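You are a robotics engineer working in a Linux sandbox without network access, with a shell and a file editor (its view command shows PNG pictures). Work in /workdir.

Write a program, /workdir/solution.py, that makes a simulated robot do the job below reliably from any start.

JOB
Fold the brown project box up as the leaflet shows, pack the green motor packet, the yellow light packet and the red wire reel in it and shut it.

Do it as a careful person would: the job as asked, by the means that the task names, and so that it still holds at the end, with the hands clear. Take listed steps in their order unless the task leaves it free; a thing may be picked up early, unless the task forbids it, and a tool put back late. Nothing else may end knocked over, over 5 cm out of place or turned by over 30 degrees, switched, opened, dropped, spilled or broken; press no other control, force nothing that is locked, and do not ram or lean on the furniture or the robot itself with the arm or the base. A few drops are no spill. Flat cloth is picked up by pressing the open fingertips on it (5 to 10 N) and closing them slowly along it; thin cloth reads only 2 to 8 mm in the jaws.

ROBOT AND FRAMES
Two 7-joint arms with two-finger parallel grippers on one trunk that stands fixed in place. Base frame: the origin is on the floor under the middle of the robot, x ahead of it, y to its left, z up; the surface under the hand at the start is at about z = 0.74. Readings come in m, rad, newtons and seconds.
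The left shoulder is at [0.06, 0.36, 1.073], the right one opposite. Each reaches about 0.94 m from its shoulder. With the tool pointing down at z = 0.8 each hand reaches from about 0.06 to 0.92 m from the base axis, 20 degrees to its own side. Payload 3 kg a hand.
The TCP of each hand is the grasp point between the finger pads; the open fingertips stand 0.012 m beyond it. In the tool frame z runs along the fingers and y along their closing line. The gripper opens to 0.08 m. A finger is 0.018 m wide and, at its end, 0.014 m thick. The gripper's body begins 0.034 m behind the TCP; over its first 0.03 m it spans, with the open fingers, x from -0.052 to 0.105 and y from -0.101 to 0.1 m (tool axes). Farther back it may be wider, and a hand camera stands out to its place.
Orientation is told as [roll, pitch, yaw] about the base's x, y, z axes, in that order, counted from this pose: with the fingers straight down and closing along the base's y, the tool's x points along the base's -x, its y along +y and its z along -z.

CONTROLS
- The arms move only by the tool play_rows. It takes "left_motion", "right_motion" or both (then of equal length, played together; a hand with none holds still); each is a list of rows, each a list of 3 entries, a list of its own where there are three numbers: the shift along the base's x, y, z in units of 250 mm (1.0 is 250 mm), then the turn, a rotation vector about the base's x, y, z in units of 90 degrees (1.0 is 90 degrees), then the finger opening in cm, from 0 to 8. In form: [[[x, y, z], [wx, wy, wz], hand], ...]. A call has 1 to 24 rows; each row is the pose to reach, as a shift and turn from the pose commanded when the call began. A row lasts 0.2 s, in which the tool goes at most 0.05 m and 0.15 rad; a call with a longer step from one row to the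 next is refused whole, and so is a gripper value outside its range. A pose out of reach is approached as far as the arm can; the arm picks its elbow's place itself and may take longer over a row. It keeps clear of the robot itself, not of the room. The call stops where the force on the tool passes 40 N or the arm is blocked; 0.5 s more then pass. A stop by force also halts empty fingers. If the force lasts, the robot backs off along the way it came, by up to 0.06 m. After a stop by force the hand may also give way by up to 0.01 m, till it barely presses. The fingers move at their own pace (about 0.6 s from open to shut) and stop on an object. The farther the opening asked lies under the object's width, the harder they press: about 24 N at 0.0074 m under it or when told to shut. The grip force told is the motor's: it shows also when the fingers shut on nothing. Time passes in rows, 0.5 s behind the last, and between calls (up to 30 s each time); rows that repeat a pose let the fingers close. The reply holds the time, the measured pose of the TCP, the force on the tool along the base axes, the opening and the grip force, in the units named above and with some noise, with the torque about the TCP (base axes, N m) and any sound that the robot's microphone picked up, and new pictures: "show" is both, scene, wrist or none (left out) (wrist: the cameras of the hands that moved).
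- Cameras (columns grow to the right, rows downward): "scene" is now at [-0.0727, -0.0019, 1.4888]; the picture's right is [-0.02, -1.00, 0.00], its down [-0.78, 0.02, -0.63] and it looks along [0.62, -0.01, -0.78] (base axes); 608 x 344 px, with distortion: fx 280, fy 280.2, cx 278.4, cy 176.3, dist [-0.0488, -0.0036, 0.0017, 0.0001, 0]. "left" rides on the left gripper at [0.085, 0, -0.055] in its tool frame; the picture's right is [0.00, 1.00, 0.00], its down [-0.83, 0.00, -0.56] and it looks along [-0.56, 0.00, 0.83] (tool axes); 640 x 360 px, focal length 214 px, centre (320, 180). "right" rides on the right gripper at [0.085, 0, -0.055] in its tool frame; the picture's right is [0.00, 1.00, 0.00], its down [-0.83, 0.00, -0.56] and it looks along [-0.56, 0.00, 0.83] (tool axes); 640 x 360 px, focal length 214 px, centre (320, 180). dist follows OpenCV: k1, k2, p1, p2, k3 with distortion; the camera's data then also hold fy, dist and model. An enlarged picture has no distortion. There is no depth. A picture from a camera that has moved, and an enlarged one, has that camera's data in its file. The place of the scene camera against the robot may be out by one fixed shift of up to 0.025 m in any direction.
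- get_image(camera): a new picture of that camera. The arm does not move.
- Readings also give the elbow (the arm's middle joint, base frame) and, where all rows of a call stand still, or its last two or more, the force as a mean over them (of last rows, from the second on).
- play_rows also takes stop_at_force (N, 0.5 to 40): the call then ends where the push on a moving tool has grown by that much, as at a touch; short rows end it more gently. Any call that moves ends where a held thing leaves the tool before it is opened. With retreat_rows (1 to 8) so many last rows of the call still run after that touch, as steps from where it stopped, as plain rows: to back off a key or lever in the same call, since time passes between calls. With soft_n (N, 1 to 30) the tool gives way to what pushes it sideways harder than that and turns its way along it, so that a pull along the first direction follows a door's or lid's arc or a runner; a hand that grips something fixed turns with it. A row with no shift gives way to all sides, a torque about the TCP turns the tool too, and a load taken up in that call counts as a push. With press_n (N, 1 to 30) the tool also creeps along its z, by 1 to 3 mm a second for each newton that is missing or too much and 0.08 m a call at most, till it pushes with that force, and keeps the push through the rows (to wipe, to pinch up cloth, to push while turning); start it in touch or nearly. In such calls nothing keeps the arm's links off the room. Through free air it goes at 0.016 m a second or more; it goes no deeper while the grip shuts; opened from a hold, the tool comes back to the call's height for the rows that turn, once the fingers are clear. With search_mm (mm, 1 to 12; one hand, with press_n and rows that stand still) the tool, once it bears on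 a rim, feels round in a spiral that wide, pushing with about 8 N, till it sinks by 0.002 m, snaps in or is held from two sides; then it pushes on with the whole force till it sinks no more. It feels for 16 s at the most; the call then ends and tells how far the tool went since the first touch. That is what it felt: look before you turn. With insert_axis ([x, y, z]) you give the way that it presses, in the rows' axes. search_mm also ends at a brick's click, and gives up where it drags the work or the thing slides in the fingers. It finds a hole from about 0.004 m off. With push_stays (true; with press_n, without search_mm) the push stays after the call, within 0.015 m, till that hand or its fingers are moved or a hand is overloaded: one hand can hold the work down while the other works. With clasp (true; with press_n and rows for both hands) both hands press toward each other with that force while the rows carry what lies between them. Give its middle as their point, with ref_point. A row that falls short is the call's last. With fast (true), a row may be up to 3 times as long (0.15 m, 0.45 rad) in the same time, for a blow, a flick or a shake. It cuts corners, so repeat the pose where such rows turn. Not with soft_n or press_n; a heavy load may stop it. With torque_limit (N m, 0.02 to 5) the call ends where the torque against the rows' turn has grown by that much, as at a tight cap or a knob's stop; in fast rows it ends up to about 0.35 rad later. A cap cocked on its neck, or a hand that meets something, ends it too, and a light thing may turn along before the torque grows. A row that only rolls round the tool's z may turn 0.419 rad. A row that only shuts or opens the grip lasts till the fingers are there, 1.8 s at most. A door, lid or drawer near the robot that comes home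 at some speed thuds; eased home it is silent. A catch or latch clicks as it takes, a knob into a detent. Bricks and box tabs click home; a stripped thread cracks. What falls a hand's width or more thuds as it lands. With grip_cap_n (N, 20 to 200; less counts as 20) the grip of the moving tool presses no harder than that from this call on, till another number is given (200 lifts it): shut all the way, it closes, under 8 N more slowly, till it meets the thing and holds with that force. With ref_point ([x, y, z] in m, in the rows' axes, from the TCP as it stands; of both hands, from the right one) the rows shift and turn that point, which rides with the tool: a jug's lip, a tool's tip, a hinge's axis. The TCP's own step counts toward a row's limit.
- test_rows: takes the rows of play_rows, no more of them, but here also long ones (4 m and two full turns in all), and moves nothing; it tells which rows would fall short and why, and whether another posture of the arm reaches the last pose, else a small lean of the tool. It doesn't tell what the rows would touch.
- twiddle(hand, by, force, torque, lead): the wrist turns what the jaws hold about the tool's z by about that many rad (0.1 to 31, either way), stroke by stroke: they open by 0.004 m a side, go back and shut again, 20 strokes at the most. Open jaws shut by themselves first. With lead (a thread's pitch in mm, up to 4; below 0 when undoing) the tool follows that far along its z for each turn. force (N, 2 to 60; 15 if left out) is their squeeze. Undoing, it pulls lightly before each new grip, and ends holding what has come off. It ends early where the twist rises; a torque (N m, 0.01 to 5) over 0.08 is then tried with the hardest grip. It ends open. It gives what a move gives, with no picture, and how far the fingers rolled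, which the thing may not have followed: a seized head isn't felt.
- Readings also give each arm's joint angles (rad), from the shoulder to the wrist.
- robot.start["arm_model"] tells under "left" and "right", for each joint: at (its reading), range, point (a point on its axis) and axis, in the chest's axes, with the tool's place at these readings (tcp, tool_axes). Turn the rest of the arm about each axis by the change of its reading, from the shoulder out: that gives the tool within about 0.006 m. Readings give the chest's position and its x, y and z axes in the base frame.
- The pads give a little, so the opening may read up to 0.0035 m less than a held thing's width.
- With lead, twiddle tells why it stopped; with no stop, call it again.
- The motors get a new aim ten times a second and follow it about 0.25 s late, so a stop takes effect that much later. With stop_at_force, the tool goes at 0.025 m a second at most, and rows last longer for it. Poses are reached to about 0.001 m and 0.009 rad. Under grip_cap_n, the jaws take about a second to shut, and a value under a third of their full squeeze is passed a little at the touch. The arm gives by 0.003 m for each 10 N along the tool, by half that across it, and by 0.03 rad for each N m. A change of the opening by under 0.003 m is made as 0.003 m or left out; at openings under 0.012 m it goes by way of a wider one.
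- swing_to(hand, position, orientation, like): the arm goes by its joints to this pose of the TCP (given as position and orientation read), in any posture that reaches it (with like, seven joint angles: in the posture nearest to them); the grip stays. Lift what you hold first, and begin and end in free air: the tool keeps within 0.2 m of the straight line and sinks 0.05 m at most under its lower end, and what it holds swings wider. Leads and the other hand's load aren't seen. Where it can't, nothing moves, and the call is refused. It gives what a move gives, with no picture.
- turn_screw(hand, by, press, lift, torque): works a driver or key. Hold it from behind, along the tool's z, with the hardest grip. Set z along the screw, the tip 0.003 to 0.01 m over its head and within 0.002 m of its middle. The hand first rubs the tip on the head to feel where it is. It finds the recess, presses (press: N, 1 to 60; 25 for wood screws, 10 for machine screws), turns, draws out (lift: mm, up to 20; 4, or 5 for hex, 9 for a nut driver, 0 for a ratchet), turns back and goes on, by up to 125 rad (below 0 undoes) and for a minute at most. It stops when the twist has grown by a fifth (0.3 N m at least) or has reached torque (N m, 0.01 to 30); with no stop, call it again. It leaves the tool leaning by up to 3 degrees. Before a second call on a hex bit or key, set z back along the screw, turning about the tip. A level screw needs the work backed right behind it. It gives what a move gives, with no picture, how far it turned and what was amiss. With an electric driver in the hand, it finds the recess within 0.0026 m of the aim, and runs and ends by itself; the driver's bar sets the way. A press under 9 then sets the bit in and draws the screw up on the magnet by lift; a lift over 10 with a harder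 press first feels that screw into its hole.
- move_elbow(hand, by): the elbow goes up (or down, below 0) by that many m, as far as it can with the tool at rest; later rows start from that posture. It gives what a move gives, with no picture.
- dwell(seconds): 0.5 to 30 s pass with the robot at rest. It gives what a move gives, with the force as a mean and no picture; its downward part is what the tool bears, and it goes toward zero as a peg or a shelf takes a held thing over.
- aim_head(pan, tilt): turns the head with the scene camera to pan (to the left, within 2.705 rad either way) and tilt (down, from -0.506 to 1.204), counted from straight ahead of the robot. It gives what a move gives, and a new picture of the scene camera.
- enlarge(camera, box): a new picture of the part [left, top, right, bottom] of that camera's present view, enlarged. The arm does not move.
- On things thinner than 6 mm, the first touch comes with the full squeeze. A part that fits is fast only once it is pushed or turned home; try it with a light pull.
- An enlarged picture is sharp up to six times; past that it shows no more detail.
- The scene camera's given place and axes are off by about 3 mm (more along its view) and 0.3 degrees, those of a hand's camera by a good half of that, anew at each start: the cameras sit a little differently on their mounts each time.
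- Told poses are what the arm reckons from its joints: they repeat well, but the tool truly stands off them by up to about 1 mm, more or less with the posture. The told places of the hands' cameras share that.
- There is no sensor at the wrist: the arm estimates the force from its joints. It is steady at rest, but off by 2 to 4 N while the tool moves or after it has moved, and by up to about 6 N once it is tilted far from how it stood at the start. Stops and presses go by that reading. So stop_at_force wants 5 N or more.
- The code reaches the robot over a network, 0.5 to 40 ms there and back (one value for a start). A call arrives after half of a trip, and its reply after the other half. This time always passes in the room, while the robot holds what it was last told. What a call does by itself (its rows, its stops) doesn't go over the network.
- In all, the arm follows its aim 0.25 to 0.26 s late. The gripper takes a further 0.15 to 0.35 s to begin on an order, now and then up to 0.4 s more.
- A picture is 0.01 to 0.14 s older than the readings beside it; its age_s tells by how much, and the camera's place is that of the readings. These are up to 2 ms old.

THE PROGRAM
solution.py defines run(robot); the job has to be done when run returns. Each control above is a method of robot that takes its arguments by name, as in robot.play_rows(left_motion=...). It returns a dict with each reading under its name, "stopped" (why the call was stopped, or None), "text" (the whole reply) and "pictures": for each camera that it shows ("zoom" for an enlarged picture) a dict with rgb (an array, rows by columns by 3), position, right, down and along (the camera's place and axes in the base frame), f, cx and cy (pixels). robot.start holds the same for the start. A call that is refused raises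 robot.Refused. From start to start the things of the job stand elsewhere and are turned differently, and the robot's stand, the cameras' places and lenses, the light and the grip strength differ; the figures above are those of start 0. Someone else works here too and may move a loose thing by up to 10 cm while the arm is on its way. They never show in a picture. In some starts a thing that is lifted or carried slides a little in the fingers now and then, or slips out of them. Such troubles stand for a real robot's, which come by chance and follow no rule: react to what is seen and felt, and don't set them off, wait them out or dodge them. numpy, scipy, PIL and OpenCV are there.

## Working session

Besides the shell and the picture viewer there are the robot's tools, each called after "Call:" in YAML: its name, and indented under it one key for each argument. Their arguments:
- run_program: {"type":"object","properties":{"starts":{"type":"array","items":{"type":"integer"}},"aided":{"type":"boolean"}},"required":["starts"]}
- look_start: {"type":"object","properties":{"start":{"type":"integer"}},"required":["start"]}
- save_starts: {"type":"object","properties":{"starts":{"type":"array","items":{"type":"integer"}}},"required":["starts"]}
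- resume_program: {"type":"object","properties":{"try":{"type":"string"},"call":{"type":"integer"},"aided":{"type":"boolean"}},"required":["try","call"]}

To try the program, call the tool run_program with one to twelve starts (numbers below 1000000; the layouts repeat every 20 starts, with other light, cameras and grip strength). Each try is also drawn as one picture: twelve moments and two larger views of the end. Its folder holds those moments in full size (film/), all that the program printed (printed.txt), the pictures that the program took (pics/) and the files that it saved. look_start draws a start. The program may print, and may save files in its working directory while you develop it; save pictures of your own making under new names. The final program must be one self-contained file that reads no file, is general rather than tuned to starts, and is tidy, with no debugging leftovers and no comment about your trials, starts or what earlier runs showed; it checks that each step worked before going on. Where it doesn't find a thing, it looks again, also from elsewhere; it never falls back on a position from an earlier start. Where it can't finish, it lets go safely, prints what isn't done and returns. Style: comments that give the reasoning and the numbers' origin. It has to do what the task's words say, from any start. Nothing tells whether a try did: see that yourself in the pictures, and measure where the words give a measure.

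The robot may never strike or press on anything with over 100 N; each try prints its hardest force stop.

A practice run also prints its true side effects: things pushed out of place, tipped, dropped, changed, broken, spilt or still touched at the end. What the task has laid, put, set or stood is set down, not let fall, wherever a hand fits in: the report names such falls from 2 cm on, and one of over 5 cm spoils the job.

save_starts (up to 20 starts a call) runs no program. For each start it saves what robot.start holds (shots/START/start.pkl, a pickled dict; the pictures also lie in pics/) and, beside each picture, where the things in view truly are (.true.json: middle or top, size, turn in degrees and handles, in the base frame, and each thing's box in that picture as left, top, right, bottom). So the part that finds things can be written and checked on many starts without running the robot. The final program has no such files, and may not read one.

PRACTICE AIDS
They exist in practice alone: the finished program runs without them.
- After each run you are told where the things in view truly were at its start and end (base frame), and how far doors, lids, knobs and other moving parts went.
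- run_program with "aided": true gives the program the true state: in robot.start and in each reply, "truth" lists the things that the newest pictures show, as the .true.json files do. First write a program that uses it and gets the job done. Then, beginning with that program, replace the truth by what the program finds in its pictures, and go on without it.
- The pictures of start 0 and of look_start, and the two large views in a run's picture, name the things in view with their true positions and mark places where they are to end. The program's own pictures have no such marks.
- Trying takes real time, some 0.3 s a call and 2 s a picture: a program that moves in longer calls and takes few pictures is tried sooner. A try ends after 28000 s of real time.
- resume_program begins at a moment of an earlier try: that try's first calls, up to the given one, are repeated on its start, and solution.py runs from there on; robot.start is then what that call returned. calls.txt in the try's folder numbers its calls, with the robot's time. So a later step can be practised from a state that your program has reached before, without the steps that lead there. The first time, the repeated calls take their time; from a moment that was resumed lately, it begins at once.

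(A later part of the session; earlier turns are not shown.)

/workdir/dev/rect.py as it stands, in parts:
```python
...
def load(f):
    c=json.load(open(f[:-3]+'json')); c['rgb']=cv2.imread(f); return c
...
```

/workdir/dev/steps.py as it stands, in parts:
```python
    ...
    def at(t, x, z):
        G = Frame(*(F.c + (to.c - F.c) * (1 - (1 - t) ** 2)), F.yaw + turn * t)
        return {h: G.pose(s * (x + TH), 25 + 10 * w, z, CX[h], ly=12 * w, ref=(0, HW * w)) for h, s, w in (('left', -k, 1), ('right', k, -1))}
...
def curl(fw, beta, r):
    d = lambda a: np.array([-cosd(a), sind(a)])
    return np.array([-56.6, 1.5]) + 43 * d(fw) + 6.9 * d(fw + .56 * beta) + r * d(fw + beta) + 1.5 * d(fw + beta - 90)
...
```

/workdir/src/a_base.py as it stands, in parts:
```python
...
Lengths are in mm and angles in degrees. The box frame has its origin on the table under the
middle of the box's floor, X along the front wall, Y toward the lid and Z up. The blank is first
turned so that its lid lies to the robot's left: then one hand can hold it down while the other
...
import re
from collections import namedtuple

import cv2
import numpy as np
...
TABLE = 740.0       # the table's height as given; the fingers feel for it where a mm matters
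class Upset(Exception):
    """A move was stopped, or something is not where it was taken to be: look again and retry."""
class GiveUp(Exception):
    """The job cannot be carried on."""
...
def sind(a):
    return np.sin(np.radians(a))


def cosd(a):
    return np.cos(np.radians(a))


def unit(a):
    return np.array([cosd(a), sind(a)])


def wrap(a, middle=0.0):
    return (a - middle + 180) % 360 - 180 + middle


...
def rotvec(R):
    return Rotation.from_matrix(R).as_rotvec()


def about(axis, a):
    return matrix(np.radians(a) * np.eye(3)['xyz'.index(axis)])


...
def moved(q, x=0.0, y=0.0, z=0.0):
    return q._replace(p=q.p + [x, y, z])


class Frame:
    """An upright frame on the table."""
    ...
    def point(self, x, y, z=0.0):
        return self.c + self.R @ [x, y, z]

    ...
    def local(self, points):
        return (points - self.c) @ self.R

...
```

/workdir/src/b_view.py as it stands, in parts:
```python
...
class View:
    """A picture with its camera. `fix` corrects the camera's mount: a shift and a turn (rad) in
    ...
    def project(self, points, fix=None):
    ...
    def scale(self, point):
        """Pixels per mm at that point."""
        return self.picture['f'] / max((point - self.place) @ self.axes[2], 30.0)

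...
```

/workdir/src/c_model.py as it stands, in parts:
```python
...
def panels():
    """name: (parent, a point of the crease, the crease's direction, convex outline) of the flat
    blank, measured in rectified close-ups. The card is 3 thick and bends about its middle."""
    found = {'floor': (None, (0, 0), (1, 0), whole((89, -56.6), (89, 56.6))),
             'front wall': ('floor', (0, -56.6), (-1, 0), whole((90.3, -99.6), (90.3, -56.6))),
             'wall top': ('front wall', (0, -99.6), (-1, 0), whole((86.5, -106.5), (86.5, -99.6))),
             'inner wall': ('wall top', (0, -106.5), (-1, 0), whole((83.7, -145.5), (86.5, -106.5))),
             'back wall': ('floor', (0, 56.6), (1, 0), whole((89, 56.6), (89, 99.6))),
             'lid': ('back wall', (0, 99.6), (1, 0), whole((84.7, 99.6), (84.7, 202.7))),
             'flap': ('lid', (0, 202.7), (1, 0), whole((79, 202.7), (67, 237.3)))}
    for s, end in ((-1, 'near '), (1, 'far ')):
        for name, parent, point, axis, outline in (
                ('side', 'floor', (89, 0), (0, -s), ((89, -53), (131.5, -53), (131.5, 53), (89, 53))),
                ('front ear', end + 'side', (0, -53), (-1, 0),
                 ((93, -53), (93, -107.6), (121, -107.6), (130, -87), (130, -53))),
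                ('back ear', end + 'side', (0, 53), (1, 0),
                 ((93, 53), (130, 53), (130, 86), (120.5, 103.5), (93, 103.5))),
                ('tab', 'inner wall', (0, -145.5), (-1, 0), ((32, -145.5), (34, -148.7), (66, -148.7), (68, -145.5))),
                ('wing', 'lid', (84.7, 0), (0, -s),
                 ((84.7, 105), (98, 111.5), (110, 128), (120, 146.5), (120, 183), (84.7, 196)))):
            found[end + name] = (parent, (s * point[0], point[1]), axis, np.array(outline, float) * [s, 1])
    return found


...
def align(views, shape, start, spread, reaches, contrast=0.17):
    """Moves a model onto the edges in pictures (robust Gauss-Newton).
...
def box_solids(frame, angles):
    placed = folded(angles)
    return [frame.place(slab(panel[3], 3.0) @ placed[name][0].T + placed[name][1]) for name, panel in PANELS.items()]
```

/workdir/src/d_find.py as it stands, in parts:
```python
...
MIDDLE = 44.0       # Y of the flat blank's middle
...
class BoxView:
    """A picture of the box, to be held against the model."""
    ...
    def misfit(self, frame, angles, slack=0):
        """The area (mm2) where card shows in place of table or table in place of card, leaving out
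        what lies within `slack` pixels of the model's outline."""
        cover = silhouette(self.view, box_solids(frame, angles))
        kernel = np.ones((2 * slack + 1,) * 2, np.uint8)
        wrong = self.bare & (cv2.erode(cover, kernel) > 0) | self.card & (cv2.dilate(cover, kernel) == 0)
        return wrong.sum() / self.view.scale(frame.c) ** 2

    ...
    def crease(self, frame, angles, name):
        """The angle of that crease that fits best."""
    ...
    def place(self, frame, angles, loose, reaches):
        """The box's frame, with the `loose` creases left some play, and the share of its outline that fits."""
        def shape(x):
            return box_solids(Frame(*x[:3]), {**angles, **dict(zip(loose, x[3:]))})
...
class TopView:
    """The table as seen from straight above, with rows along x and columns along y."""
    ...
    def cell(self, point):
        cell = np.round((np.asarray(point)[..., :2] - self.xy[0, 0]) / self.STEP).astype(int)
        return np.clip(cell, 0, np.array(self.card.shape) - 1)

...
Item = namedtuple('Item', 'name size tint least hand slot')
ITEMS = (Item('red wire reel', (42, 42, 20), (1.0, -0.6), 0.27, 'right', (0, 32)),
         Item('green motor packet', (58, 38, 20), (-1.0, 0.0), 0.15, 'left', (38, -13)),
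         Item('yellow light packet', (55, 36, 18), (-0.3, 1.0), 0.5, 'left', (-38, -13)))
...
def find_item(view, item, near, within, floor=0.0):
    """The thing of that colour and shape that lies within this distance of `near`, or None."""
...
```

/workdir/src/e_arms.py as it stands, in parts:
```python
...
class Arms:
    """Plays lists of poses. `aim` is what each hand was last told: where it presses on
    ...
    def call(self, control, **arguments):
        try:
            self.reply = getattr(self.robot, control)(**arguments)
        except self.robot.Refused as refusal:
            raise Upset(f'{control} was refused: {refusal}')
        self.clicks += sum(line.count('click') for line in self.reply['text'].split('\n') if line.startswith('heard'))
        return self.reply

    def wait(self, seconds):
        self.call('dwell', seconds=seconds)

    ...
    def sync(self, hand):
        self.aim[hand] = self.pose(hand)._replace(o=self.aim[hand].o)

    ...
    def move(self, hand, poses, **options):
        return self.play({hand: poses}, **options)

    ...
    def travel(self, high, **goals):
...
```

```bash
cd /workdir; cat > src/f_bench.py <<'E'
# ---------------------------------------------------------------- keeping track

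class Bench:
    """What is known of the box and the things, and the looks and holds that keep it true."""

    def __init__(self, robot):
        self.arms = Arms(robot)
        self.fix = {camera: np.zeros(6) for camera in ('scene', *SIDE)}
        self.scene = self.table_hue = None
        self.box = Frame(550, 0, 0)     # only says where to look first: in front of the robot
        self.angles, self.locked = {}, set()
        self.found = {}
        self.held = None                # (hand, spot on the box, the hand's pose, the box's frame)

    def picture(self, camera):
        return View(self.arms.call('get_image', camera=camera)['pictures'][camera], self.fix[camera])

    def close_up(self, points, margin):
        """An enlarged scene picture that holds these points and `margin` mm around them."""
        uv, size = self.scene.project(points, self.fix['scene']), np.array(self.scene.light.shape[::-1])
        half = size * min(0.5, ((np.ptp(uv, axis=0) / 2 + margin * self.scene.scale(points.mean(0))) / size).max())
        middle = np.clip((uv.min(0) + uv.max(0)) / 2, half, size - half)
        box = [int(v) for v in np.r_[middle - half, middle + half]]
        return View(self.arms.call('enlarge', camera='scene', box=box)['pictures']['zoom'], self.fix['scene'])

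    def stand_back(self):
        """Both hands go where they hide least of the table, higher than the open lid."""
        self.arms.travel(200, **{hand: Frame(430, 400 * side, 0).pose(0, 0, 230, ACROSS[hand], 80)
                                 for hand, side in SIDE.items()})

    def step_aside(self, hand):
        self.arms.travel(70, **{hand: self.box.pose(-20, MIDDLE + 290 * SIDE[hand], 100, ACROSS[hand], 80)})

    def find_box(self):
        """Seeks the box all over the table."""
        self.stand_back()
        self.scene = self.picture('scene')
        top = TopView(self.scene)
        box, share = top.box(self.angles, self.box.point(0, MIDDLE))
        if share < 0.55:
            raise Upset('the box is not to be seen')
        self.table_hue = top.table_hue
        self.box = self.box_view(box, 70).place(box, self.angles, self.loose(), (25, 15, 8, 4))[0]
        return top

    def calibrate(self):
        """Fits the three cameras' mounts, and the flat blank's place, to five pictures of the blank.

        The scene camera may be out by 25 mm, the hands' by 2 mm; as each hand looks from two
        directions, its own error doesn't pass for a shift of the blank."""
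        def scene_picture():
            return 'scene', self.close_up(np.vstack(box_solids(self.box, {})), 40)
        middle = Frame(*self.box.point(0, MIDDLE)[:2], 0)
        views = [scene_picture()]
        for x, y, turn in ((0, 110, 90), (-90, 130, 0)):
            self.arms.travel(220, **{hand: middle.pose(x, side * y, 220, -side * turn, 80) for hand, side in SIDE.items()})
            self.arms.wait(0.5)
            views += [(hand, self.picture(hand)) for hand in SIDE]
        # A second scene picture shows whether the blank lay still meanwhile.
        self.stand_back()
        views.append(scene_picture())
        first = {camera: 3 + 6 * k for k, camera in enumerate(self.fix)}
        x, shares = align([(view, view.brown, lambda x, k=first[camera]: x[k:k + 6]) for camera, view in views],
                          lambda x: box_solids(Frame(*x[:3]), {}), [*self.box.c[:2], self.box.yaw] + [0] * 18,
                          [30, 30, 5] + [14] * 3 + [0.004] * 3 + ([1.5] * 3 + [0.002] * 3) * 2, (35, 25, 15, 8, 4, 3, 3))
        if shares.min() < 0.45:
            raise Upset('the pictures of the blank disagree')
        self.box = Frame(*x[:3])
        self.fix = {camera: x[k:k + 6] for camera, k in first.items()}

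    def loose(self):
        return [name for name in self.angles if name not in self.locked]

    def box_view(self, frame, margin=25):
        return BoxView(self.close_up(np.vstack(box_solids(frame, self.angles)), margin), self.table_hue)

    def look(self, *creases):
        """Takes the box's place, and the angles of these creases, from a close-up."""
        self.follow()
        seen, box, angles = self.box_view(self.box, 45 if creases else 25), self.box, dict(self.angles)
        for reaches in ((10, 6), (4, 3)):
            for name in creases:
                angles[name] = seen.crease(box, angles, name)
            box, share = seen.place(box, angles, self.loose(), reaches)
        # A box that is held can't have gone far. Another one has if 20 cm2 are amiss.
        if not self.held and (share < 0.25 or seen.misfit(box, angles, slack=4) > 2000):
            raise Upset('the box is not where it was')
        self.angles = angles
        if share >= 0.25:
            self.box = box
            if self.held:
                self.held = (*self.held[:2], self.arms.pose(self.held[0]), box)

    def follow(self):
        """The hand that holds the box gives way by some mm to the other's push, and the box with it."""
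        if self.held:
            hand, _, then, box = self.held
            now = self.arms.pose(hand)
            turn = np.degrees(rotvec(now.R @ then.R.T)[2])
            self.box = Frame(*(now.p + about('z', turn) @ (box.c - then.p))[:2], box.yaw + turn)

    def hold(self, hand, x, y, lean, o=80, top=3):
        """Pins the box with both fingertips on a level face at height `top`.

        The wrist leans away from the other hand's work. An aim 7 mm too deep presses with 21 N."""
        spot = (x, y, lean)
        if self.held and self.held[:2] == (hand, spot):
            return

        def pose(z):
            return self.box.pose(x, y, top + z, ACROSS[hand], o, ly=lean, ref=(0, HALF * np.sign(lean)))
        self.release()
        self.arms.travel(62, **{hand: pose(14)})
        self.look()
        self.arms.move(hand, [pose(z) for z in (10, 4, 2, 0, -2, -4, -6, -7, -7)])
        if self.arms.lag(hand)[2] < 4:
            raise Upset('the fingers found nothing to hold down')
        self.held = (hand, spot, self.arms.pose(hand), self.box)
        self.look()

    def release(self, back=0):
        """The holding hand eases off, rises and goes `back` to its own side."""
        if self.held:
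            self.follow()
            hand, self.held = self.held[0], None
            q = self.arms.aim[hand]
            self.arms.move(hand, [moved(q, z=z) for z in (2, 5, 8, 12)] + [moved(q, y=SIDE[hand] * back, z=20 + back / 8)])

    def let_go(self):
        """Frees both hands after an upset, the holding one last."""
        holder, self.held = self.held and self.held[0], None
        for hand in sorted(SIDE, key=lambda hand: hand == holder):
            for _ in range(3):
                self.arms.sync(hand)
                q = self.arms.aim[hand]._replace(o=min(80, self.arms.pose(hand).o + 12))
                try:
                    self.arms.move(hand, [q] * 2 + [moved(q, z=z) for z in (3, 10, max(10, TABLE + 110 - q.p[2]))])
                    break
                except Upset:
                    continue

    def attempt(self, what, step, *creases, tries=4):
        """Repeats step(number of the try) till it reports that it has worked."""
        upset = False
        for number in range(tries):
            try:
                if upset:
                    self.let_go()
                    self.find_box()
                    self.look(*creases)
                upset = False
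                if step(number):
                    return
                print(f'Not yet able to {what}.')
            except Upset as trouble:
                print(f'While trying to {what}: {trouble}.')
                upset = True
        raise GiveUp(what)


E
cat > src/g_fold.py <<'E'
# ---------------------------------------------------------------- folding

END = {-1: 'near ', 1: 'far '}
CREEP = 11          # s; a crease that is kept bent goes on setting, with a time constant of 4 s


def outer_face(angle, radius):
    """(distance beyond the crease, height) of a point on the outside of a panel at this angle."""
    return radius * unit(angle) + 1.5 * unit(angle - 90) + [0, 1.5]


class Folder(Bench):
    """The leaflet's steps. Each looks at what it has done and tells whether that will do; where
    a crease only falls a little short, each further try is content with a little less."""

    def feel_table(self, hand, pose, u):
        """Sets the finger down at u. Returns `pose` corrected by the height of the table as felt."""
        q = pose(u, 0)
        self.arms.travel(62, **{hand: moved(q, z=14)})
        self.arms.move(hand, [moved(q, z=z) for z in (8, 5, 3.5, 2.5, 1.5, 0.5, -0.5, -1.5, -2.5)])
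        table = self.arms.pose(hand).p[2] - q.p[2]
        if table > 1.8:
            raise Upset('the finger came down on something')
        return lambda u, z: moved(pose(u, z), z=table)

    def press_edge(self, hand, pose, length):
        """Slides the finger along the table onto a panel's edge till it lags by 4.4 mm: with these
        10 N the edge rises with it by friction. Returns how much farther out the edge was felt."""
        outward, felt = pose(1, 0).p - pose(0, 0).p, 0.0
        self.arms.move(hand, [pose(length + u, z) for u, z in (
            (8, 0), (8, 0.7), (5, 0.5), (2, 0.3), (0, 0.3), (-2, 0.3), (-4, 0.3), (-6, 0.3))])
        for _ in range(3):
            excess = self.arms.lag(hand) @ outward - 4.4
            if abs(excess) < 0.9:
                break
            # A quarter of any push goes into the hand that holds the box.
            before, felt = felt, max(-8, felt + np.clip(excess / 0.75, -5, 5))
            self.arms.move(hand, [pose(length - 6 + u, 0.3) for u in ((before + felt) / 2, felt)])
        return felt

    def bend(self, hand, pose, name, length, last, seconds=CREEP):
        """Raises a flat flap of that length and keeps it at the angle `last`.

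        pose(u, z) puts the lower edge of the finger's back u beyond the crease and z over the table."""
        pose = self.feel_table(hand, pose, length + 8)
        if self.angles.get(name, 0) < 12:
            # A first lift by the edge leaves a gap under it. The finger keeps its pressure as the arm
            # is stiffer upward than sideways: it cuts the arc by up to 9.5 mm.
            felt = self.press_edge(hand, pose, length)
            self.arms.move(hand, [pose(length * cosd(a) - cut + felt, (length - 2) * sind(a)) for a, cut in (
                (3, 6), (7, 6.5), (12, 7.5), (18, 8.5), (25, 9.5), (32, 9.5), (40, 8.5), (46, 7.5))]
                + [pose(length + 2 + felt, 0.6 * length), pose(length + 6 + max(felt, 0), 12)])
            self.follow()
        # The finger goes into that gap and pushes the flap over by its face, 10 mm below the edge.
        radius = length - 10
        self.arms.move(hand, [pose(length + u, z) for u, z in ((5, 4), (2, 2), (-3, 2), (-6, 3))]
                       + [pose(length * cosd(a) - 4, length * sind(a) - 9) for a in (25, 37, 50, 62)]
                       + [pose(7, radius - 1)]
                       + [pose(*outer_face(a, radius)) for a in (95, 110, 125, 138, 148, 154, 160, 166) if a < last]
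                       + [pose(*outer_face(last, radius))])
        self.arms.wait(seconds)
        self.arms.move(hand, [pose(*outer_face(a, radius)) for a in (120, 95) if a < last]
                       + [pose(25, radius + 2), pose(35, 60)])
        self.step_aside(hand)

    def fold_side(self, end, number):
        name = END[end] + 'side'
        self.hold('left', 0, 112, 22)
        # The ears' roots meet the floor at 145 degrees. An aim of 165 presses on with 15 N, which
        # gains the 148 that leave the side upright, and bends the ears back a little.
        self.bend('right', lambda u, z: self.box.pose(end * (89 + u), 15, z, 90, ly=-15, ref=(-end * BACK, -HALF)),
                  name, 42, 165)
        self.angles.update({END[end] + 'front ear': -12, END[end] + 'back ear': -12})
        self.look(name)
        return self.angles[name] > 84 - 2 * number

    def fold_ear(self, end, wall, number):
        """wall: -1 for the front, 1 for the back."""
        name, hand = END[end] + ('front ear' if wall < 0 else 'back ear'), 'right' if wall < 0 else 'left'
        if wall < 0:
            self.hold('left', 0, 112, 22)
        else:
            self.hold('right', 0, -54, -33, top=46)

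        def push(a, o=20, off=0):
            """The outer finger on the outside of the ear, 40 mm from its crease. Pushed low, the
            ear doesn't take its side along."""
            clear = 1.5 + off + BACK / 2 * abs(cosd(a)) + HALF * abs(sind(a))
            x, y = [91, 53] + 40 * unit(a + 90) + clear * unit(a)
            return self.box.pose(end * (x - BACK / 2 - o / 2), wall * y, 7, ACROSS[hand], o)

        def inner(x, y, z, o):
            """The inner finger's pad at x."""
            return self.box.pose(end * (x + o / 2), wall * y, z, ACROSS[hand], o)
        self.arms.travel(62, **{hand: push(0, 50, 30)})
        self.arms.move(hand, [push(0, 50, 12), push(0, 50), push(15, 44), push(30, 36), push(45, 28)]
                       + [push(a) for a in (60, 78, 96, 114, 128, 100)])
        # Then the fingers slide on astride the side and pinch the ear toward it, to 155 degrees.
        self.arms.move(hand, [inner(*row) for row in (
            (30, 75, 12, 20), (35, 102, 20, 40), (58, 104, 24, 56), (58, 85, 24, 56), (58, 65, 24, 56),
            (56, 45, 24, 56), (60, 26, 24, 50), (66, 25, 24, 36), (70, 25, 24, 20), (70, 25, 24, 20))])
        self.arms.wait(6)
        # They leave along the ear's own arc, so as not to drag the side out of true.
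        self.arms.move(hand, [inner(*row) for row in ((60, 28, 24, 30), (50, 45, 24, 41), (48, 70, 24, 46), (48, 70, 60, 46))])
        self.step_aside(hand)
        self.angles[name] = 90
        self.look(name)
        return self.angles[name] > 78 - 4 * number

    def raise_front_wall(self, number):
        """The front wall, its top and the inner wall rise as one flap, 88 mm long."""
        self.hold('left', 0, 30, 17)

        def upright(u, z):
            return self.box.pose(0, -56.6 - u, z, 0, ref=(0, BACK))
        level = self.feel_table('right', upright, 88.4 + 8)

        def pose(u, z, roll=0):
            """The hand rolls back as the flap rises, or its body would meet it."""
            return moved(self.box.pose(0, -56.6 - u, z, 0, ly=-roll, ref=(0, BACK)), *(level(0, 0).p - upright(0, 0).p))
        if self.angles.get('front wall', 0) < 8:
            felt = self.press_edge('right', pose, 88.4)
            self.arms.move('right', [pose((83.4 + felt + min(a, 15) / 8) * cosd(a), 84.4 * sind(a), max(0, a - 15) / 2)
                                     for a in (2, 4, 7, 11, 15, 20, 26, 32, 39)])
            self.arms.wait(4)
            self.arms.move('right', [pose(84, 45, 10), pose(96, 35, 6), pose(96, 8)])
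            self.follow()
        # The ears don't stop this wall, and past upright it would wedge the sides apart.
        self.arms.move('right', [pose(92.5, 2), pose(85.5, 1.5), pose(82.5, 2)] + [
            pose(*radius * unit(a), min(a / 1.5, 12 + a / 4)) for a, radius in (
                (5, 81), (12, 80), (20, 79), (30, 77), (42, 74), (54, 71), (66, 68), (78, 66), (90, 64))])
        self.arms.wait(6)
        self.arms.move('right', [pose(45, 60, 28), pose(80, 55, 20)])
        self.step_aside('right')
        self.angles.update({'wall top': 10, 'inner wall': 0})
        self.look('front wall')
        return self.angles['front wall'] > 35

    def roll_front_wall(self, number):
        """Rolls the inner wall over the ears and presses its two tabs into the floor's slots."""
        self.hold('left', 0, 82, 28)

        def leading(y, z, back=BACK):
            return self.box.pose(0, y, z, 0, 40, ly=-22, ref=(0, 20 + back))

        def curled(wall, curl):
            """On the inner wall, 29 mm out, where the wall top takes 0.56 of the curl."""
            u, z = 43 * unit(wall) + 6.9 * unit(wall + 0.56 * curl) + outer_face(wall + curl, 29)
            return leading(-56.6 - u, z)

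        def astride(o, z, roll=0):
            """The outer pad on the front wall."""
            return self.box.pose(0, -58.6, z - o * sind(roll), 0, o, ly=-roll, ref=(0, -o / 2))

        def above(z, o=0):
            return self.box.pose(0, -53, z, 0, o)
        self.arms.travel(70, right=moved(curled(30, 10), y=-15))
        self.arms.move('right', [curled(*row) for row in (
            (30, 10), (45, 12), (60, 14), (72, 16), (82, 20), (88, 30), (90, 45), (90, 58))])
        # The leading finger's tip takes the inner wall down into the box...
        self.arms.move('right', [leading(y, z, 0) for y, z in ((-27, 59), (-24, 54), (-23, 49), (-23, 44), (-24, 39), (-26, 34))])
        self.angles.update({'front wall': 90, 'wall top': 70, 'inner wall': 60})
        # ...where the other hand has to make room for this one to come upright.
        self.release(back=100)
        # The tabs are longer than the wall is high: the pinch drags the inner wall up as it closes.
        self.arms.move('right', [astride(*row) for row in (
            (40, 29, 16), (40, 23, 9), (37, 17, 3), (36, 10), (32, 7), (26, 7), (26, 7), (21, 9), (21, 9), (16, 11),
            (16, 11), (12, 13), (12, 13), (8, 14), (8, 14), (0, 14), (0, 14), (0, 14))], pinching=True)
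        self.arms.move('right', [astride(0, z) for z in (12, 10, 8, 6, 4.5, 3, 1.5, 0, -1, -2, -3, -4, -4, -4, 0, 3)], pinching=True)
        # The shut fingers then press on the wall top, 8 mm too deep, for 24 N.
        self.arms.move('right', [above(6, 30)] * 3 + [above(25, 30), above(60, 30)] + [above(60)] * 3, pinching=True)
        self.arms.move('right', [above(z) for z in (54, 51, 49, 47, 45, 43, 41, 39, 38, 38, 38)])
        self.arms.move('right', [above(z) for z in (42, 48, 62)])
        if self.arms.clicks < 2:
            self.step_aside('right')
            self.look('front wall')
            return False
        self.angles.update({'front wall': 90, 'wall top': 88, 'inner wall': 91})
        self.angles.update({end + name: 90 for end in END.values() for name in ('side', 'front ear')})
        self.locked = {name for name in self.angles if 'back' not in name}
        return True

    def fold_wing(self, end, number):
        """The wings don't guide themselves into the box, so they have to stay past upright."""
        name = END[end] + 'wing'
        if end < 0:
            self.hold('right', 35, 103, -32, o=40)
        else:
            self.hold('right', -15, 112, -32)
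        self.bend('left', lambda u, z: self.box.pose(end * (84.7 + u), 179, z, -90, ly=24, ref=(-end * BACK, HALF)),
                  name, 35.3, 164 + 4 * (self.angles.get(name, 0) > 60))
        self.look(name)
        return self.angles[name] > 90 - number

    def fold_flap(self, number):
        """The flap is only half bent: its spring against the front wall will keep the lid shut."""
        self.hold('right', -15, 112, -32)
        self.bend('left', lambda u, z: self.box.pose(40, 202.7 + u, z, 0, lx=15, ly=np.clip(z - 3, 0, 20), ref=(HALF, -BACK)),
                  'flap', 34.6, 105, seconds=2)
        self.look('flap')
        return self.angles['flap'] > 40

    def raise_lid(self, number):
        """The back wall and the lid rise as one flap, 147 mm long up to the bent flap's crease."""
        self.hold('right', 0, -54, -33, top=46)

        def under(u, z, roll=0):
            return self.box.pose(0, 56.6 + u, z, 0, ly=roll, ref=(0, -BACK))

        def behind(y, z):
            return self.box.pose(0, y, z, -90, 40, ly=28, ref=(0, -HALF))
        if self.angles.get('back wall', 0) < 8:
            self.arms.travel(62, left=under(183, 14))
            self.arms.move('left', [under(147.6 + u, z) for u, z in (
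                (32, 6), (26, 3), (20, 1.5), (14, 1), (8, 1), (4, 1), (0, 1), (-2, 1), (-4, 1))])
            self.arms.move('left', [under(*142.6 * unit(a), min(30, a)) for a in (1, 2, 4, 7, 11, 15, 20, 26, 32, 39, 46)])
            self.arms.wait(3)
            self.arms.move('left', [under(153, 80, 30), under(188, 60, 25)])
        # That leaves room for both fingertips to go under the lid and take it on by its face.
        chord = [behind(*[56.6, 1.5] + radius * unit(a)) for radius, a in (
            (150, 4), (138, 5), (130, 12), (125, 25), (122, 40), (118, 55), (112, 70), (104, 85))]
        self.arms.travel(55, left=behind(235, 12))
        self.arms.move('left', chord + [behind(*on_lid(50, a)) for a in (100, 110, 120)])
        self.arms.wait(4)
        self.arms.move('left', chord[:4:-1] + [behind(165, 105)])
        self.step_aside('left')
        self.angles.update({'back wall': 46, 'lid': 11})
        self.look('back wall', 'lid')
        return self.angles['back wall'] + self.angles['lid'] > 45

    def shut(self, number):
        """The left hand brings the lid down while the right one tucks the flap in."""
        def span(radius, a, roll=37):
            """The leading finger on the lid. The other one, 62 mm behind, is beside the back wall."""
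            back = BACK * np.clip((180 - a - roll) / 4, 0, 1)
            return self.box.pose(-22, *on_lid(radius, a), 0, 62, ly=roll, ref=(0, -31 - back))

        def clamp(a, roll=37):
            """As span, with the trailing finger on the back wall, which the lid's spring would push out."""
            return span((0.5 - 62 * cosd(roll) - 1.5 * sind(a)) / cosd(a), a, roll)

        def coming(y, z):
            return self.box.pose(-22, y, z, 0, 62, ly=35, ref=(0, -31 - BACK))

        def tuck(y, z):
            return self.box.pose(36, y, z, 90, 80, ly=-25, ref=(0, HALF))

        def seam(z):
            return self.box.pose(0, -47, z, 90, 80)
        self.step_aside('left')
        self.hold('right', 0, -54, -45, top=46)
        self.arms.travel(100, left=coming(215, 100))
        self.arms.move('left', [coming(170, 100), coming(130, 108), coming(100, 122), coming(75, 128)]
                       + [span(*row) for row in ((82, 100), (76, 110), (70, 118), (68, 122), (66, 126), (64.5, 130),
                                                 (63, 134), (62.5, 138), (62, 141))] + [clamp(144), clamp(147)])
        self.arms.wait(5)
        self.angles.update({'back wall': 91, 'lid': 55})
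        self.release(back=45)
        # The fingertips bend the flap in till its edge is past the front wall, and go down with it.
        self.arms.move('right', [tuck(-80, 100), tuck(-59, 101)])
        path = np.array([(148, -57, 90), (148, -53, 86), (149, -48, 80), (150, -43, 76), (152, -39.5, 72),
                         (157, -39, 63), (162, -39.5, 56), (166, -41, 55), (169, -44, 55)])
        path = [a + t * (b - a) for a, b in zip(path, path[1:]) for t in (0, 1 / 3, 2 / 3)] + [path[-1]]
        self.arms.play({'left': [clamp(a + 1) for a, _, _ in path], 'right': [tuck(y, z) for _, y, z in path]})
        self.arms.move('right', [tuck(-52, 56), tuck(-64, 58), tuck(-144, 75)])
        self.arms.move('left', [clamp(172, 35), clamp(174, 32), clamp(175, 30)])
        self.arms.wait(6)
        q = self.arms.aim['left']
        self.arms.move('left', [moved(q, y=y, z=z) for y, z in ((2, 1), (5, 4), (8, 12), (20, 45))])
        self.step_aside('left')
        self.angles.update({'back wall': 88, 'lid': 86, 'flap': 90})
        self.look('lid')
        if self.angles['lid'] < 76:
            return False
        # Nothing stops the lid at the rim, so the fingers press on its edge and the wall top at once.
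        self.arms.travel(75, right=seam(70))
        self.arms.move('right', [seam(z) for z in (62, 56, 52, 49, 47, 45, 43, 42)])
        self.arms.wait(CREEP)
        self.arms.move('right', [seam(z) for z in (44, 47, 52, 70)])
        self.step_aside('right')
        self.look('lid')
        return self.angles['lid'] > 84


def on_lid(radius, a):
    """(Y, Z) on the outside of the lid when the back wall is upright; a is 180 when it is shut."""
    return [56, 43] + outer_face(a, radius)


E
cat > src/h_job.py <<'E'
# ---------------------------------------------------------------- the job

SWEEP = 262         # the turning blank reaches 207 from its middle, a packet 35 from its own; 20 to spare
GRIP = 7            # the fingertips' height over the underside of a thing that they hold


class Job(Folder):
    def __init__(self, robot):
        super().__init__(robot)
        self.top = self.edge = self.room = self.work = None

    def spot(self, item):
        """Finds the thing with the scene camera: where it last was, or else anywhere on the table."""
        def seek(near, within):
            self.found[item] = find_item(self.close_up(near[None], within), item, near, 1.6 * within)
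            return self.found[item]
        if self.found.get(item) and seek(self.found[item].frame.c, 140):
            return self.found[item]
        self.stand_back()
        for x, y in sorted(((x, y) for x in (0, 250, -200) for y in (0, 300, -300)),
                           key=lambda at: abs(at[0]) * 3 + abs(at[1] - 200 * SIDE[item.hand])):
            if seek(self.box.point(0, MIDDLE) + [x, y, 0], 190):
                return self.found[item]
        raise Upset(f'the {item.name} is not to be seen')

    def survey(self, number):
        self.find_box()
        self.calibrate()
        self.top = TopView(self.picture('scene'))
        self.edge, self.room = self.top.room(self.box, [self.spot(item).frame.c for item in ITEMS])
        # The hands need room up to these lines round the blank, and the near side's finger some table.
        lines = np.vstack([np.linspace(a, b, 12) for a, b in (
            ((240, -110), (240, 220)), ((-60, 350), (110, 350)), ((-60, -270), (110, -270)))])
        places = self.top.xy[(self.top.xy[..., 0] > self.edge + 150) & (abs(self.top.xy[..., 1] + 50) < 100)]
        room = self.room[tuple(np.moveaxis(self.top.cell(places[:, None] + lines), -1, 0))]
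        # Both arms work at ease round x = 480 and y = -30.
        cost = 30 * np.maximum(25 - room, 0).mean(1) + np.linalg.norm((places - [480, -30]) * [0.2, 0.1], axis=1)
        self.work = Frame(*places[cost.argmin()], 0)
        return True

    def out_of_the_way(self, xy, spare=0):
        """Whether these places are clear of the turning blank and of the finger that raises the lid."""
        x, y = np.moveaxis(xy - self.work.c[:2], -1, 0)
        return ((abs(x) > 85 + spare) | (y < 0) | (y > 335 + spare)) & np.all(
            [np.linalg.norm(xy - frame.point(0, MIDDLE)[:2], axis=-1) > SWEEP + spare for frame in (self.box, self.work)], 0)

    def parking_place(self, item):
        xy = self.top.xy
        cost = np.linalg.norm(xy - self.found[item].frame.c[:2], axis=2) + 1000 * ~self.out_of_the_way(xy, 10)
        # The hand needs more room behind a thing than beside it: the leaflet stands high.
        cost += 20 * np.maximum(50 - np.minimum(self.room, np.roll(self.room, -20, 0)), 0)
        cost += 20 * np.maximum(self.edge + 55 - xy[..., 0], 0)
        for other in set(ITEMS) - {item}:
            cost += 20 * np.maximum(90 - np.linalg.norm(xy - self.found[other].frame.c[:2], axis=2), 0)
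        return xy[np.unravel_index(cost.argmin(), cost.shape)]

    def lower(self, hand, q, height):
        """Goes down onto q from that height, feeling its way. Returns by how much it was stopped short."""
        touched = self.arms.move(hand, [moved(q, z=z) for z in np.linspace(height, 0, 2 + int(height / 5))[1:]], stop_at_force=8)
        return self.arms.pose(hand).p[2] - q.p[2] if touched else 0

    def pick(self, item, high):
        """Takes the thing across its width and lifts it; the hand comes `high` over the table.
        Returns the hand and the thing's width."""
        found, hand = self.spot(item), item.hand
        if SIDE[hand] * found.frame.c[1] < -150:
            hand, = set(SIDE) - {hand}
        self.step_aside(*set(SIDE) - {hand})

        def over(z):
            # Of the two ways round, the one is taken that has the camera nearer the robot.
            turn = wrap(2 * found.frame.yaw, ACROSS[hand]) / 2 if found.size[0] > found.size[1] else ACROSS[hand]
            return Frame(*found.frame.c[:2], turn).pose(0, 0, z, 0, found.size[1] + 26)
        for _ in range(4):
            self.arms.travel(high, **{hand: over(60)})
            seen, before, high = find_item(self.picture(hand), item, found.frame.c, 150), found, 60
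            if not seen:
                self.step_aside(hand)
            found = self.found[item] = seen or self.spot(item)
            if np.linalg.norm(found.frame.c - before.frame.c) < 12:
                break
        self.arms.move(hand, [over(50), over(found.size[2] + 8)])
        if self.lower(hand, over(GRIP), found.size[2] + 8 - GRIP) > 4:
            raise Upset(f'the fingers came down on the {item.name}')
        self.arms.move(hand, [self.arms.aim[hand]._replace(o=0)])
        self.arms.move(hand, [moved(self.arms.aim[hand], z=z) for z in (0, 4, 12, 28)])
        if not -6 < self.arms.pose(hand).o - found.size[1] < 4:
            self.put(hand, over(GRIP)._replace(o=0), 28, 80)
            raise Upset(f'the fingers missed the {item.name}')
        return hand, found.size[1]

    def put(self, hand, q, height, opening):
        """Sets what the hand holds down at q, lets go and rises."""
        self.lower(hand, moved(q, z=-0.5), height)
        q = self.arms.aim[hand]._replace(o=opening)
        self.arms.move(hand, [q])
        self.arms.move(hand, [q] + [moved(q, z=z) for z in (5, 20, 55)])

    def make_room(self, number):
        for item in ITEMS:
            if not self.out_of_the_way(self.spot(item).frame.c[:2]):
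                hand, width = self.pick(item, 70)
                q = Frame(*self.parking_place(item), 0).pose(0, 0, GRIP, ACROSS[hand] / 2)
                self.arms.travel(35, **{hand: moved(q, z=14)})
                self.put(hand, q, 14, width + 20)
                self.found[item] = self.found[item]._replace(frame=Frame(*q.p[:2], 0))
        self.stand_back()
        return all(self.out_of_the_way(self.spot(item).frame.c[:2]) for item in ITEMS)

    def turn_blank(self, number):
        """Turns and slides the blank to its work place, squeezed between the backs of two fingers."""
        def hands(share, x, z):
            # The middle gets to its place early, so that the corners sweep where there is room.
            yaw = self.box.yaw - share * self.box.yaw
            middle = self.work.point(0, MIDDLE) + (1 - share) ** 2 * (self.box.point(0, MIDDLE) - self.work.point(0, MIDDLE))
            frame = Frame(*(middle - MIDDLE * about('z', yaw)[:, 1])[:2], yaw)
            return {hand: frame.pose(side * way * (x + BACK), 25 + 10 * side, z, ACROSS[hand], ly=12 * side, ref=(0, HALF * side))
                    for hand, side in SIDE.items()}

        def play(rows):
            self.arms.play({hand: [hands(*row)[hand] for row in rows] for hand in SIDE})
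        self.look()
        way = 1 if self.box.yaw > 0 else -1
        self.arms.travel(90, **hands(0, 143, 20))
        self.look()
        # The sides' edges lie at 131.5. Pressed in by 3.5 mm each and raised a little, they don't slip.
        play([(0, 143, 8), (0, 143, 3), (0, 139, 1)] + [(0, x, 0.3) for x in (135, 132, 130, 128)])
        count = 2 + int(max(abs(self.box.yaw) / 7, np.linalg.norm(self.box.point(0, MIDDLE) - self.work.point(0, MIDDLE)) / 12))
        play([(0, 128, 2)] + [(share, 128, 4) for share in np.linspace(0, 1, count + 1)]
             + [(1, 128, 4), (1, 128, 2), (1, 128, 1), (1, 132, 1), (1, 138, 2), (1, 138, 70)])
        self.box = self.work
        self.arms.travel(70, **{hand: self.box.pose(-20, MIDDLE + 250 * side, 100, ACROSS[hand], 80) for hand, side in SIDE.items()})
        self.look()
        return abs(self.box.yaw) < 7 and np.linalg.norm(self.box.c - self.work.c) < 12 + 4 * number

    def packed(self, item):
        """Whether the thing was last seen on the box's floor."""
        x, y, _ = self.box.local(self.found[item].frame.c)
        return abs(x) < 65 and -35 < y < 42

    def pack(self, item, number):
        self.release()
        self.look()
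        hand, width = self.pick(item, 70)
        # The open lid stands 150 mm high.
        self.arms.travel(175 if hand == 'left' else 70, **{hand: self.box.pose(*item.slot, 175 if hand == 'left' else 70, ACROSS[hand])})
        self.look()
        q = self.box.pose(*item.slot, 3 + GRIP, ACROSS[hand])
        self.arms.move(hand, [moved(q, z=48)])
        self.put(hand, q, 48, width + 6)
        self.found[item] = find_item(self.picture(hand), item, q.p, 150, 3) or self.found[item]
        self.arms.travel(175 if hand == 'left' else 70, **{hand: self.box.pose(-20, MIDDLE + 290 * SIDE[hand], 100, ACROSS[hand], 80)})
        return self.packed(item)

    def steps(self):
        """(what, step, the creases that it moves), in the leaflet's order."""
        yield 'find the blank and the things', self.survey
        yield 'clear the table round the blank', self.make_room
        yield 'turn the blank', self.turn_blank
        for end in (1, -1):
            yield f'fold the {END[end]}side', partial(self.fold_side, end), END[end] + 'side'
        for end in END:
            yield f'fold the {END[end]}front ear', partial(self.fold_ear, end, -1), END[end] + 'front ear'
        yield 'raise the front wall', self.raise_front_wall, 'front wall'
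        yield 'lock the front wall', self.roll_front_wall, 'front wall', 'wall top', 'inner wall'
        for end in END:
            yield f'fold the {END[end]}back ear', partial(self.fold_ear, end, 1), END[end] + 'back ear'
        for end in END:
            yield f'fold the {END[end]}wing', partial(self.fold_wing, end), END[end] + 'wing'
        yield 'fold the flap', self.fold_flap, 'flap'
        yield 'raise the lid', self.raise_lid, 'back wall', 'lid'
        for item in ITEMS:
            yield f'pack the {item.name}', partial(self.pack, item)
        yield 'shut the box', self.shut, 'back wall', 'lid'


def run(robot):
    job = Job(robot)
    steps = list(job.steps())
    try:
        while steps:
            job.attempt(*steps[0])
            steps.pop(0)
    except GiveUp:
        print('Not done: ' + '; '.join(step[0] for step in steps) + '.')
        job.let_go()
    try:
        job.stand_back()
    except Upset as trouble:
        print(f'The hands could not stand back: {trouble}.')
E
python3 - <<'E'
p='/workdir/src/a_base.py'; s=open(p).read()
s=s.replace("from collections import namedtuple\n","from collections import namedtuple\nfrom functools import partial\n")
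open(p,'w').write(s)
p='/workdir/src/d_find.py'; s=open(p).read()
a=s.index("ITEMS = ("); b=s.index("Found = ")
s=s[:a]+'''ITEMS = (Item('green motor packet', (58, 38, 20), (-1.0, 0.0), 0.15, 'left', (38, -13)),
         Item('yellow light packet', (55, 36, 18), (-0.3, 1.0), 0.5, 'left', (-38, -13)),
         Item('red wire reel', (42, 42, 20), (1.0, -0.6), 0.27, 'right', (0, 32)))
'''+s[b:]
open(p,'w').write(s)
E
cat shots/0/pics/000_scene.true.json | python3 -c "
import json,sys
for t in json.load(sys.stdin)['things']: print(t)" | cut -c1-330 | head -30
```

```text
{'name': 'brown project box', 'centre': [0.541, 0.001, 0.741], 'size': [0.178, 0.113, 0.003], 'yaw': -74.0, 'tilt': 0, 'foot_top_z': [0.74, 0.743], 'box': [243, 159, 303, 196]}
{'name': 'green motor packet', 'centre': [0.624, 0.235, 0.75], 'size': [0.058, 0.038, 0.02], 'yaw': -130.0, 'tilt': 0, 'foot_top_z': [0.74, 0.76], 'box': [198, 149, 217, 166]}
{'name': 'brown project box inside', 'top': [0.542, 0.002, 0.743], 'size': [0.151, 0.076], 'yaw': -74.0}
{'name': 'yellow light packet', 'centre': [0.434, 0.17, 0.749], 'size': [0.055, 0.036, 0.018], 'yaw': 28.0, 'tilt': 0, 'foot_top_z': [0.74, 0.758], 'box': [211, 192, 228, 212]}
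{'name': 'red wire reel', 'centre': [0.583, -0.242, 0.75], 'size': [0.042, 0.042, 0.02], 'yaw': 102.0, 'tilt': 0, 'foot_top_z': [0.74, 0.76], 'box': [336, 158, 349, 170]}
{'name': 'brown project box right back ear', 'centre': [0.646, -0.083, 0.741], 'handles': [[0.662, -0.074, 0.741]], 'moves': 'turns', 'axis': [0.28, -0.96, 0.0], 'pivot': [0.622, -0.091, 0.741], 'now': 0.0, 'shut_open': [90.0, 0.0], 'box': [289, 148, 303, 159]}
{'name': 'brown project box right side', 'centre': [0.571, -0.105, 0.741], 'moves': 'turns', 'axis': [-0.96, -0.28, 0.0], 'pivot': [0.565, -0.084, 0.741], 'now': 0.0, 'shut_open': [90.0, 0.0], 'box': [293, 157, 315, 182]}
{'name': 'deck spacer', 'centre': [0.586, 0.52, 0.766], 'size': [0.013, 0.013, 0.036], 'yaw': 90.0, 'tilt': 0, 'foot_top_z': [0.748, 0.784], 'box': [119, 159, 127, 168]}
{'name': 'brass thumb nut', 'centre': [0.526, 0.52, 0.754], 'size': [0.021, 0.021, 0.013], 'yaw': 90.0, 'tilt': 0, 'foot_top_z': [0.748, 0.761], 'box': [115, 175, 123, 183]}
{'name': 'brown project box right lid wing', 'centre': [0.716, -0.052, 0.741], 'handles': [[0.729, -0.061, 0.741]], 'moves': 'turns', 'axis': [-0.96, -0.28, 0.0], 'pivot': [0.709, -0.038, 0.741], 'now': 0.0, 'shut_open': [90.0, 0.0], 'box': [279, 133, 292, 150]}
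{'name': 'brown project box left back ear', 'centre': [0.585, 0.129, 0.741], 'handles': [[0.604, 0.125, 0.741]], 'moves': 'turns', 'axis': [0.28, -0.96, 0.0], 'pivot': [0.561, 0.123, 0.741], 'now': 0.0, 'shut_open': [90.0, 0.0], 'box': [230, 160, 242, 173]}
{'name': 'brown project box right front ear', 'centre': [0.494, -0.127, 0.741], 'handles': [[0.473, -0.129, 0.741]], 'moves': 'turns', 'axis': [-0.28, 0.96, 0.0], 'pivot': [0.52, -0.12, 0.741], 'now': -0.0, 'shut_open': [90.0, 0.0], 'box': [304, 178, 318, 195]}
{'name': 'rover battery', 'centre': [0.466, 0.527, 0.755], 'size': [0.05, 0.014, 0.014], 'yaw': -90.0, 'tilt': 0, 'foot_top_z': [0.748, 0.762], 'box': [101, 192, 119, 197]}
{'name': 'brown project box left lid wing', 'centre': [0.661, 0.14, 0.741], 'handles': [[0.667, 0.154, 0.741]], 'moves': 'turns', 'axis': [0.96, 0.28, 0.0], 'pivot': [0.663, 0.124, 0.741], 'now': 0.0, 'shut_open': [90.0, 0.0], 'box': [228, 142, 241, 160]}
{'name': 'brown project box left side', 'centre': [0.51, 0.108, 0.741], 'moves': 'turns', 'axis': [0.96, 0.28, 0.0], 'pivot': [0.516, 0.087, 0.741], 'now': 0.0, 'shut_open': [90.0, 0.0], 'box': [232, 170, 251, 198]}
{'name': 'deck spacer', 'centre': [0.586, 0.57, 0.766], 'size': [0.013, 0.013, 0.036], 'yaw': 90.0, 'tilt': 0, 'foot_top_z': [0.748, 0.784], 'box': [104, 159, 113, 168]}
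```

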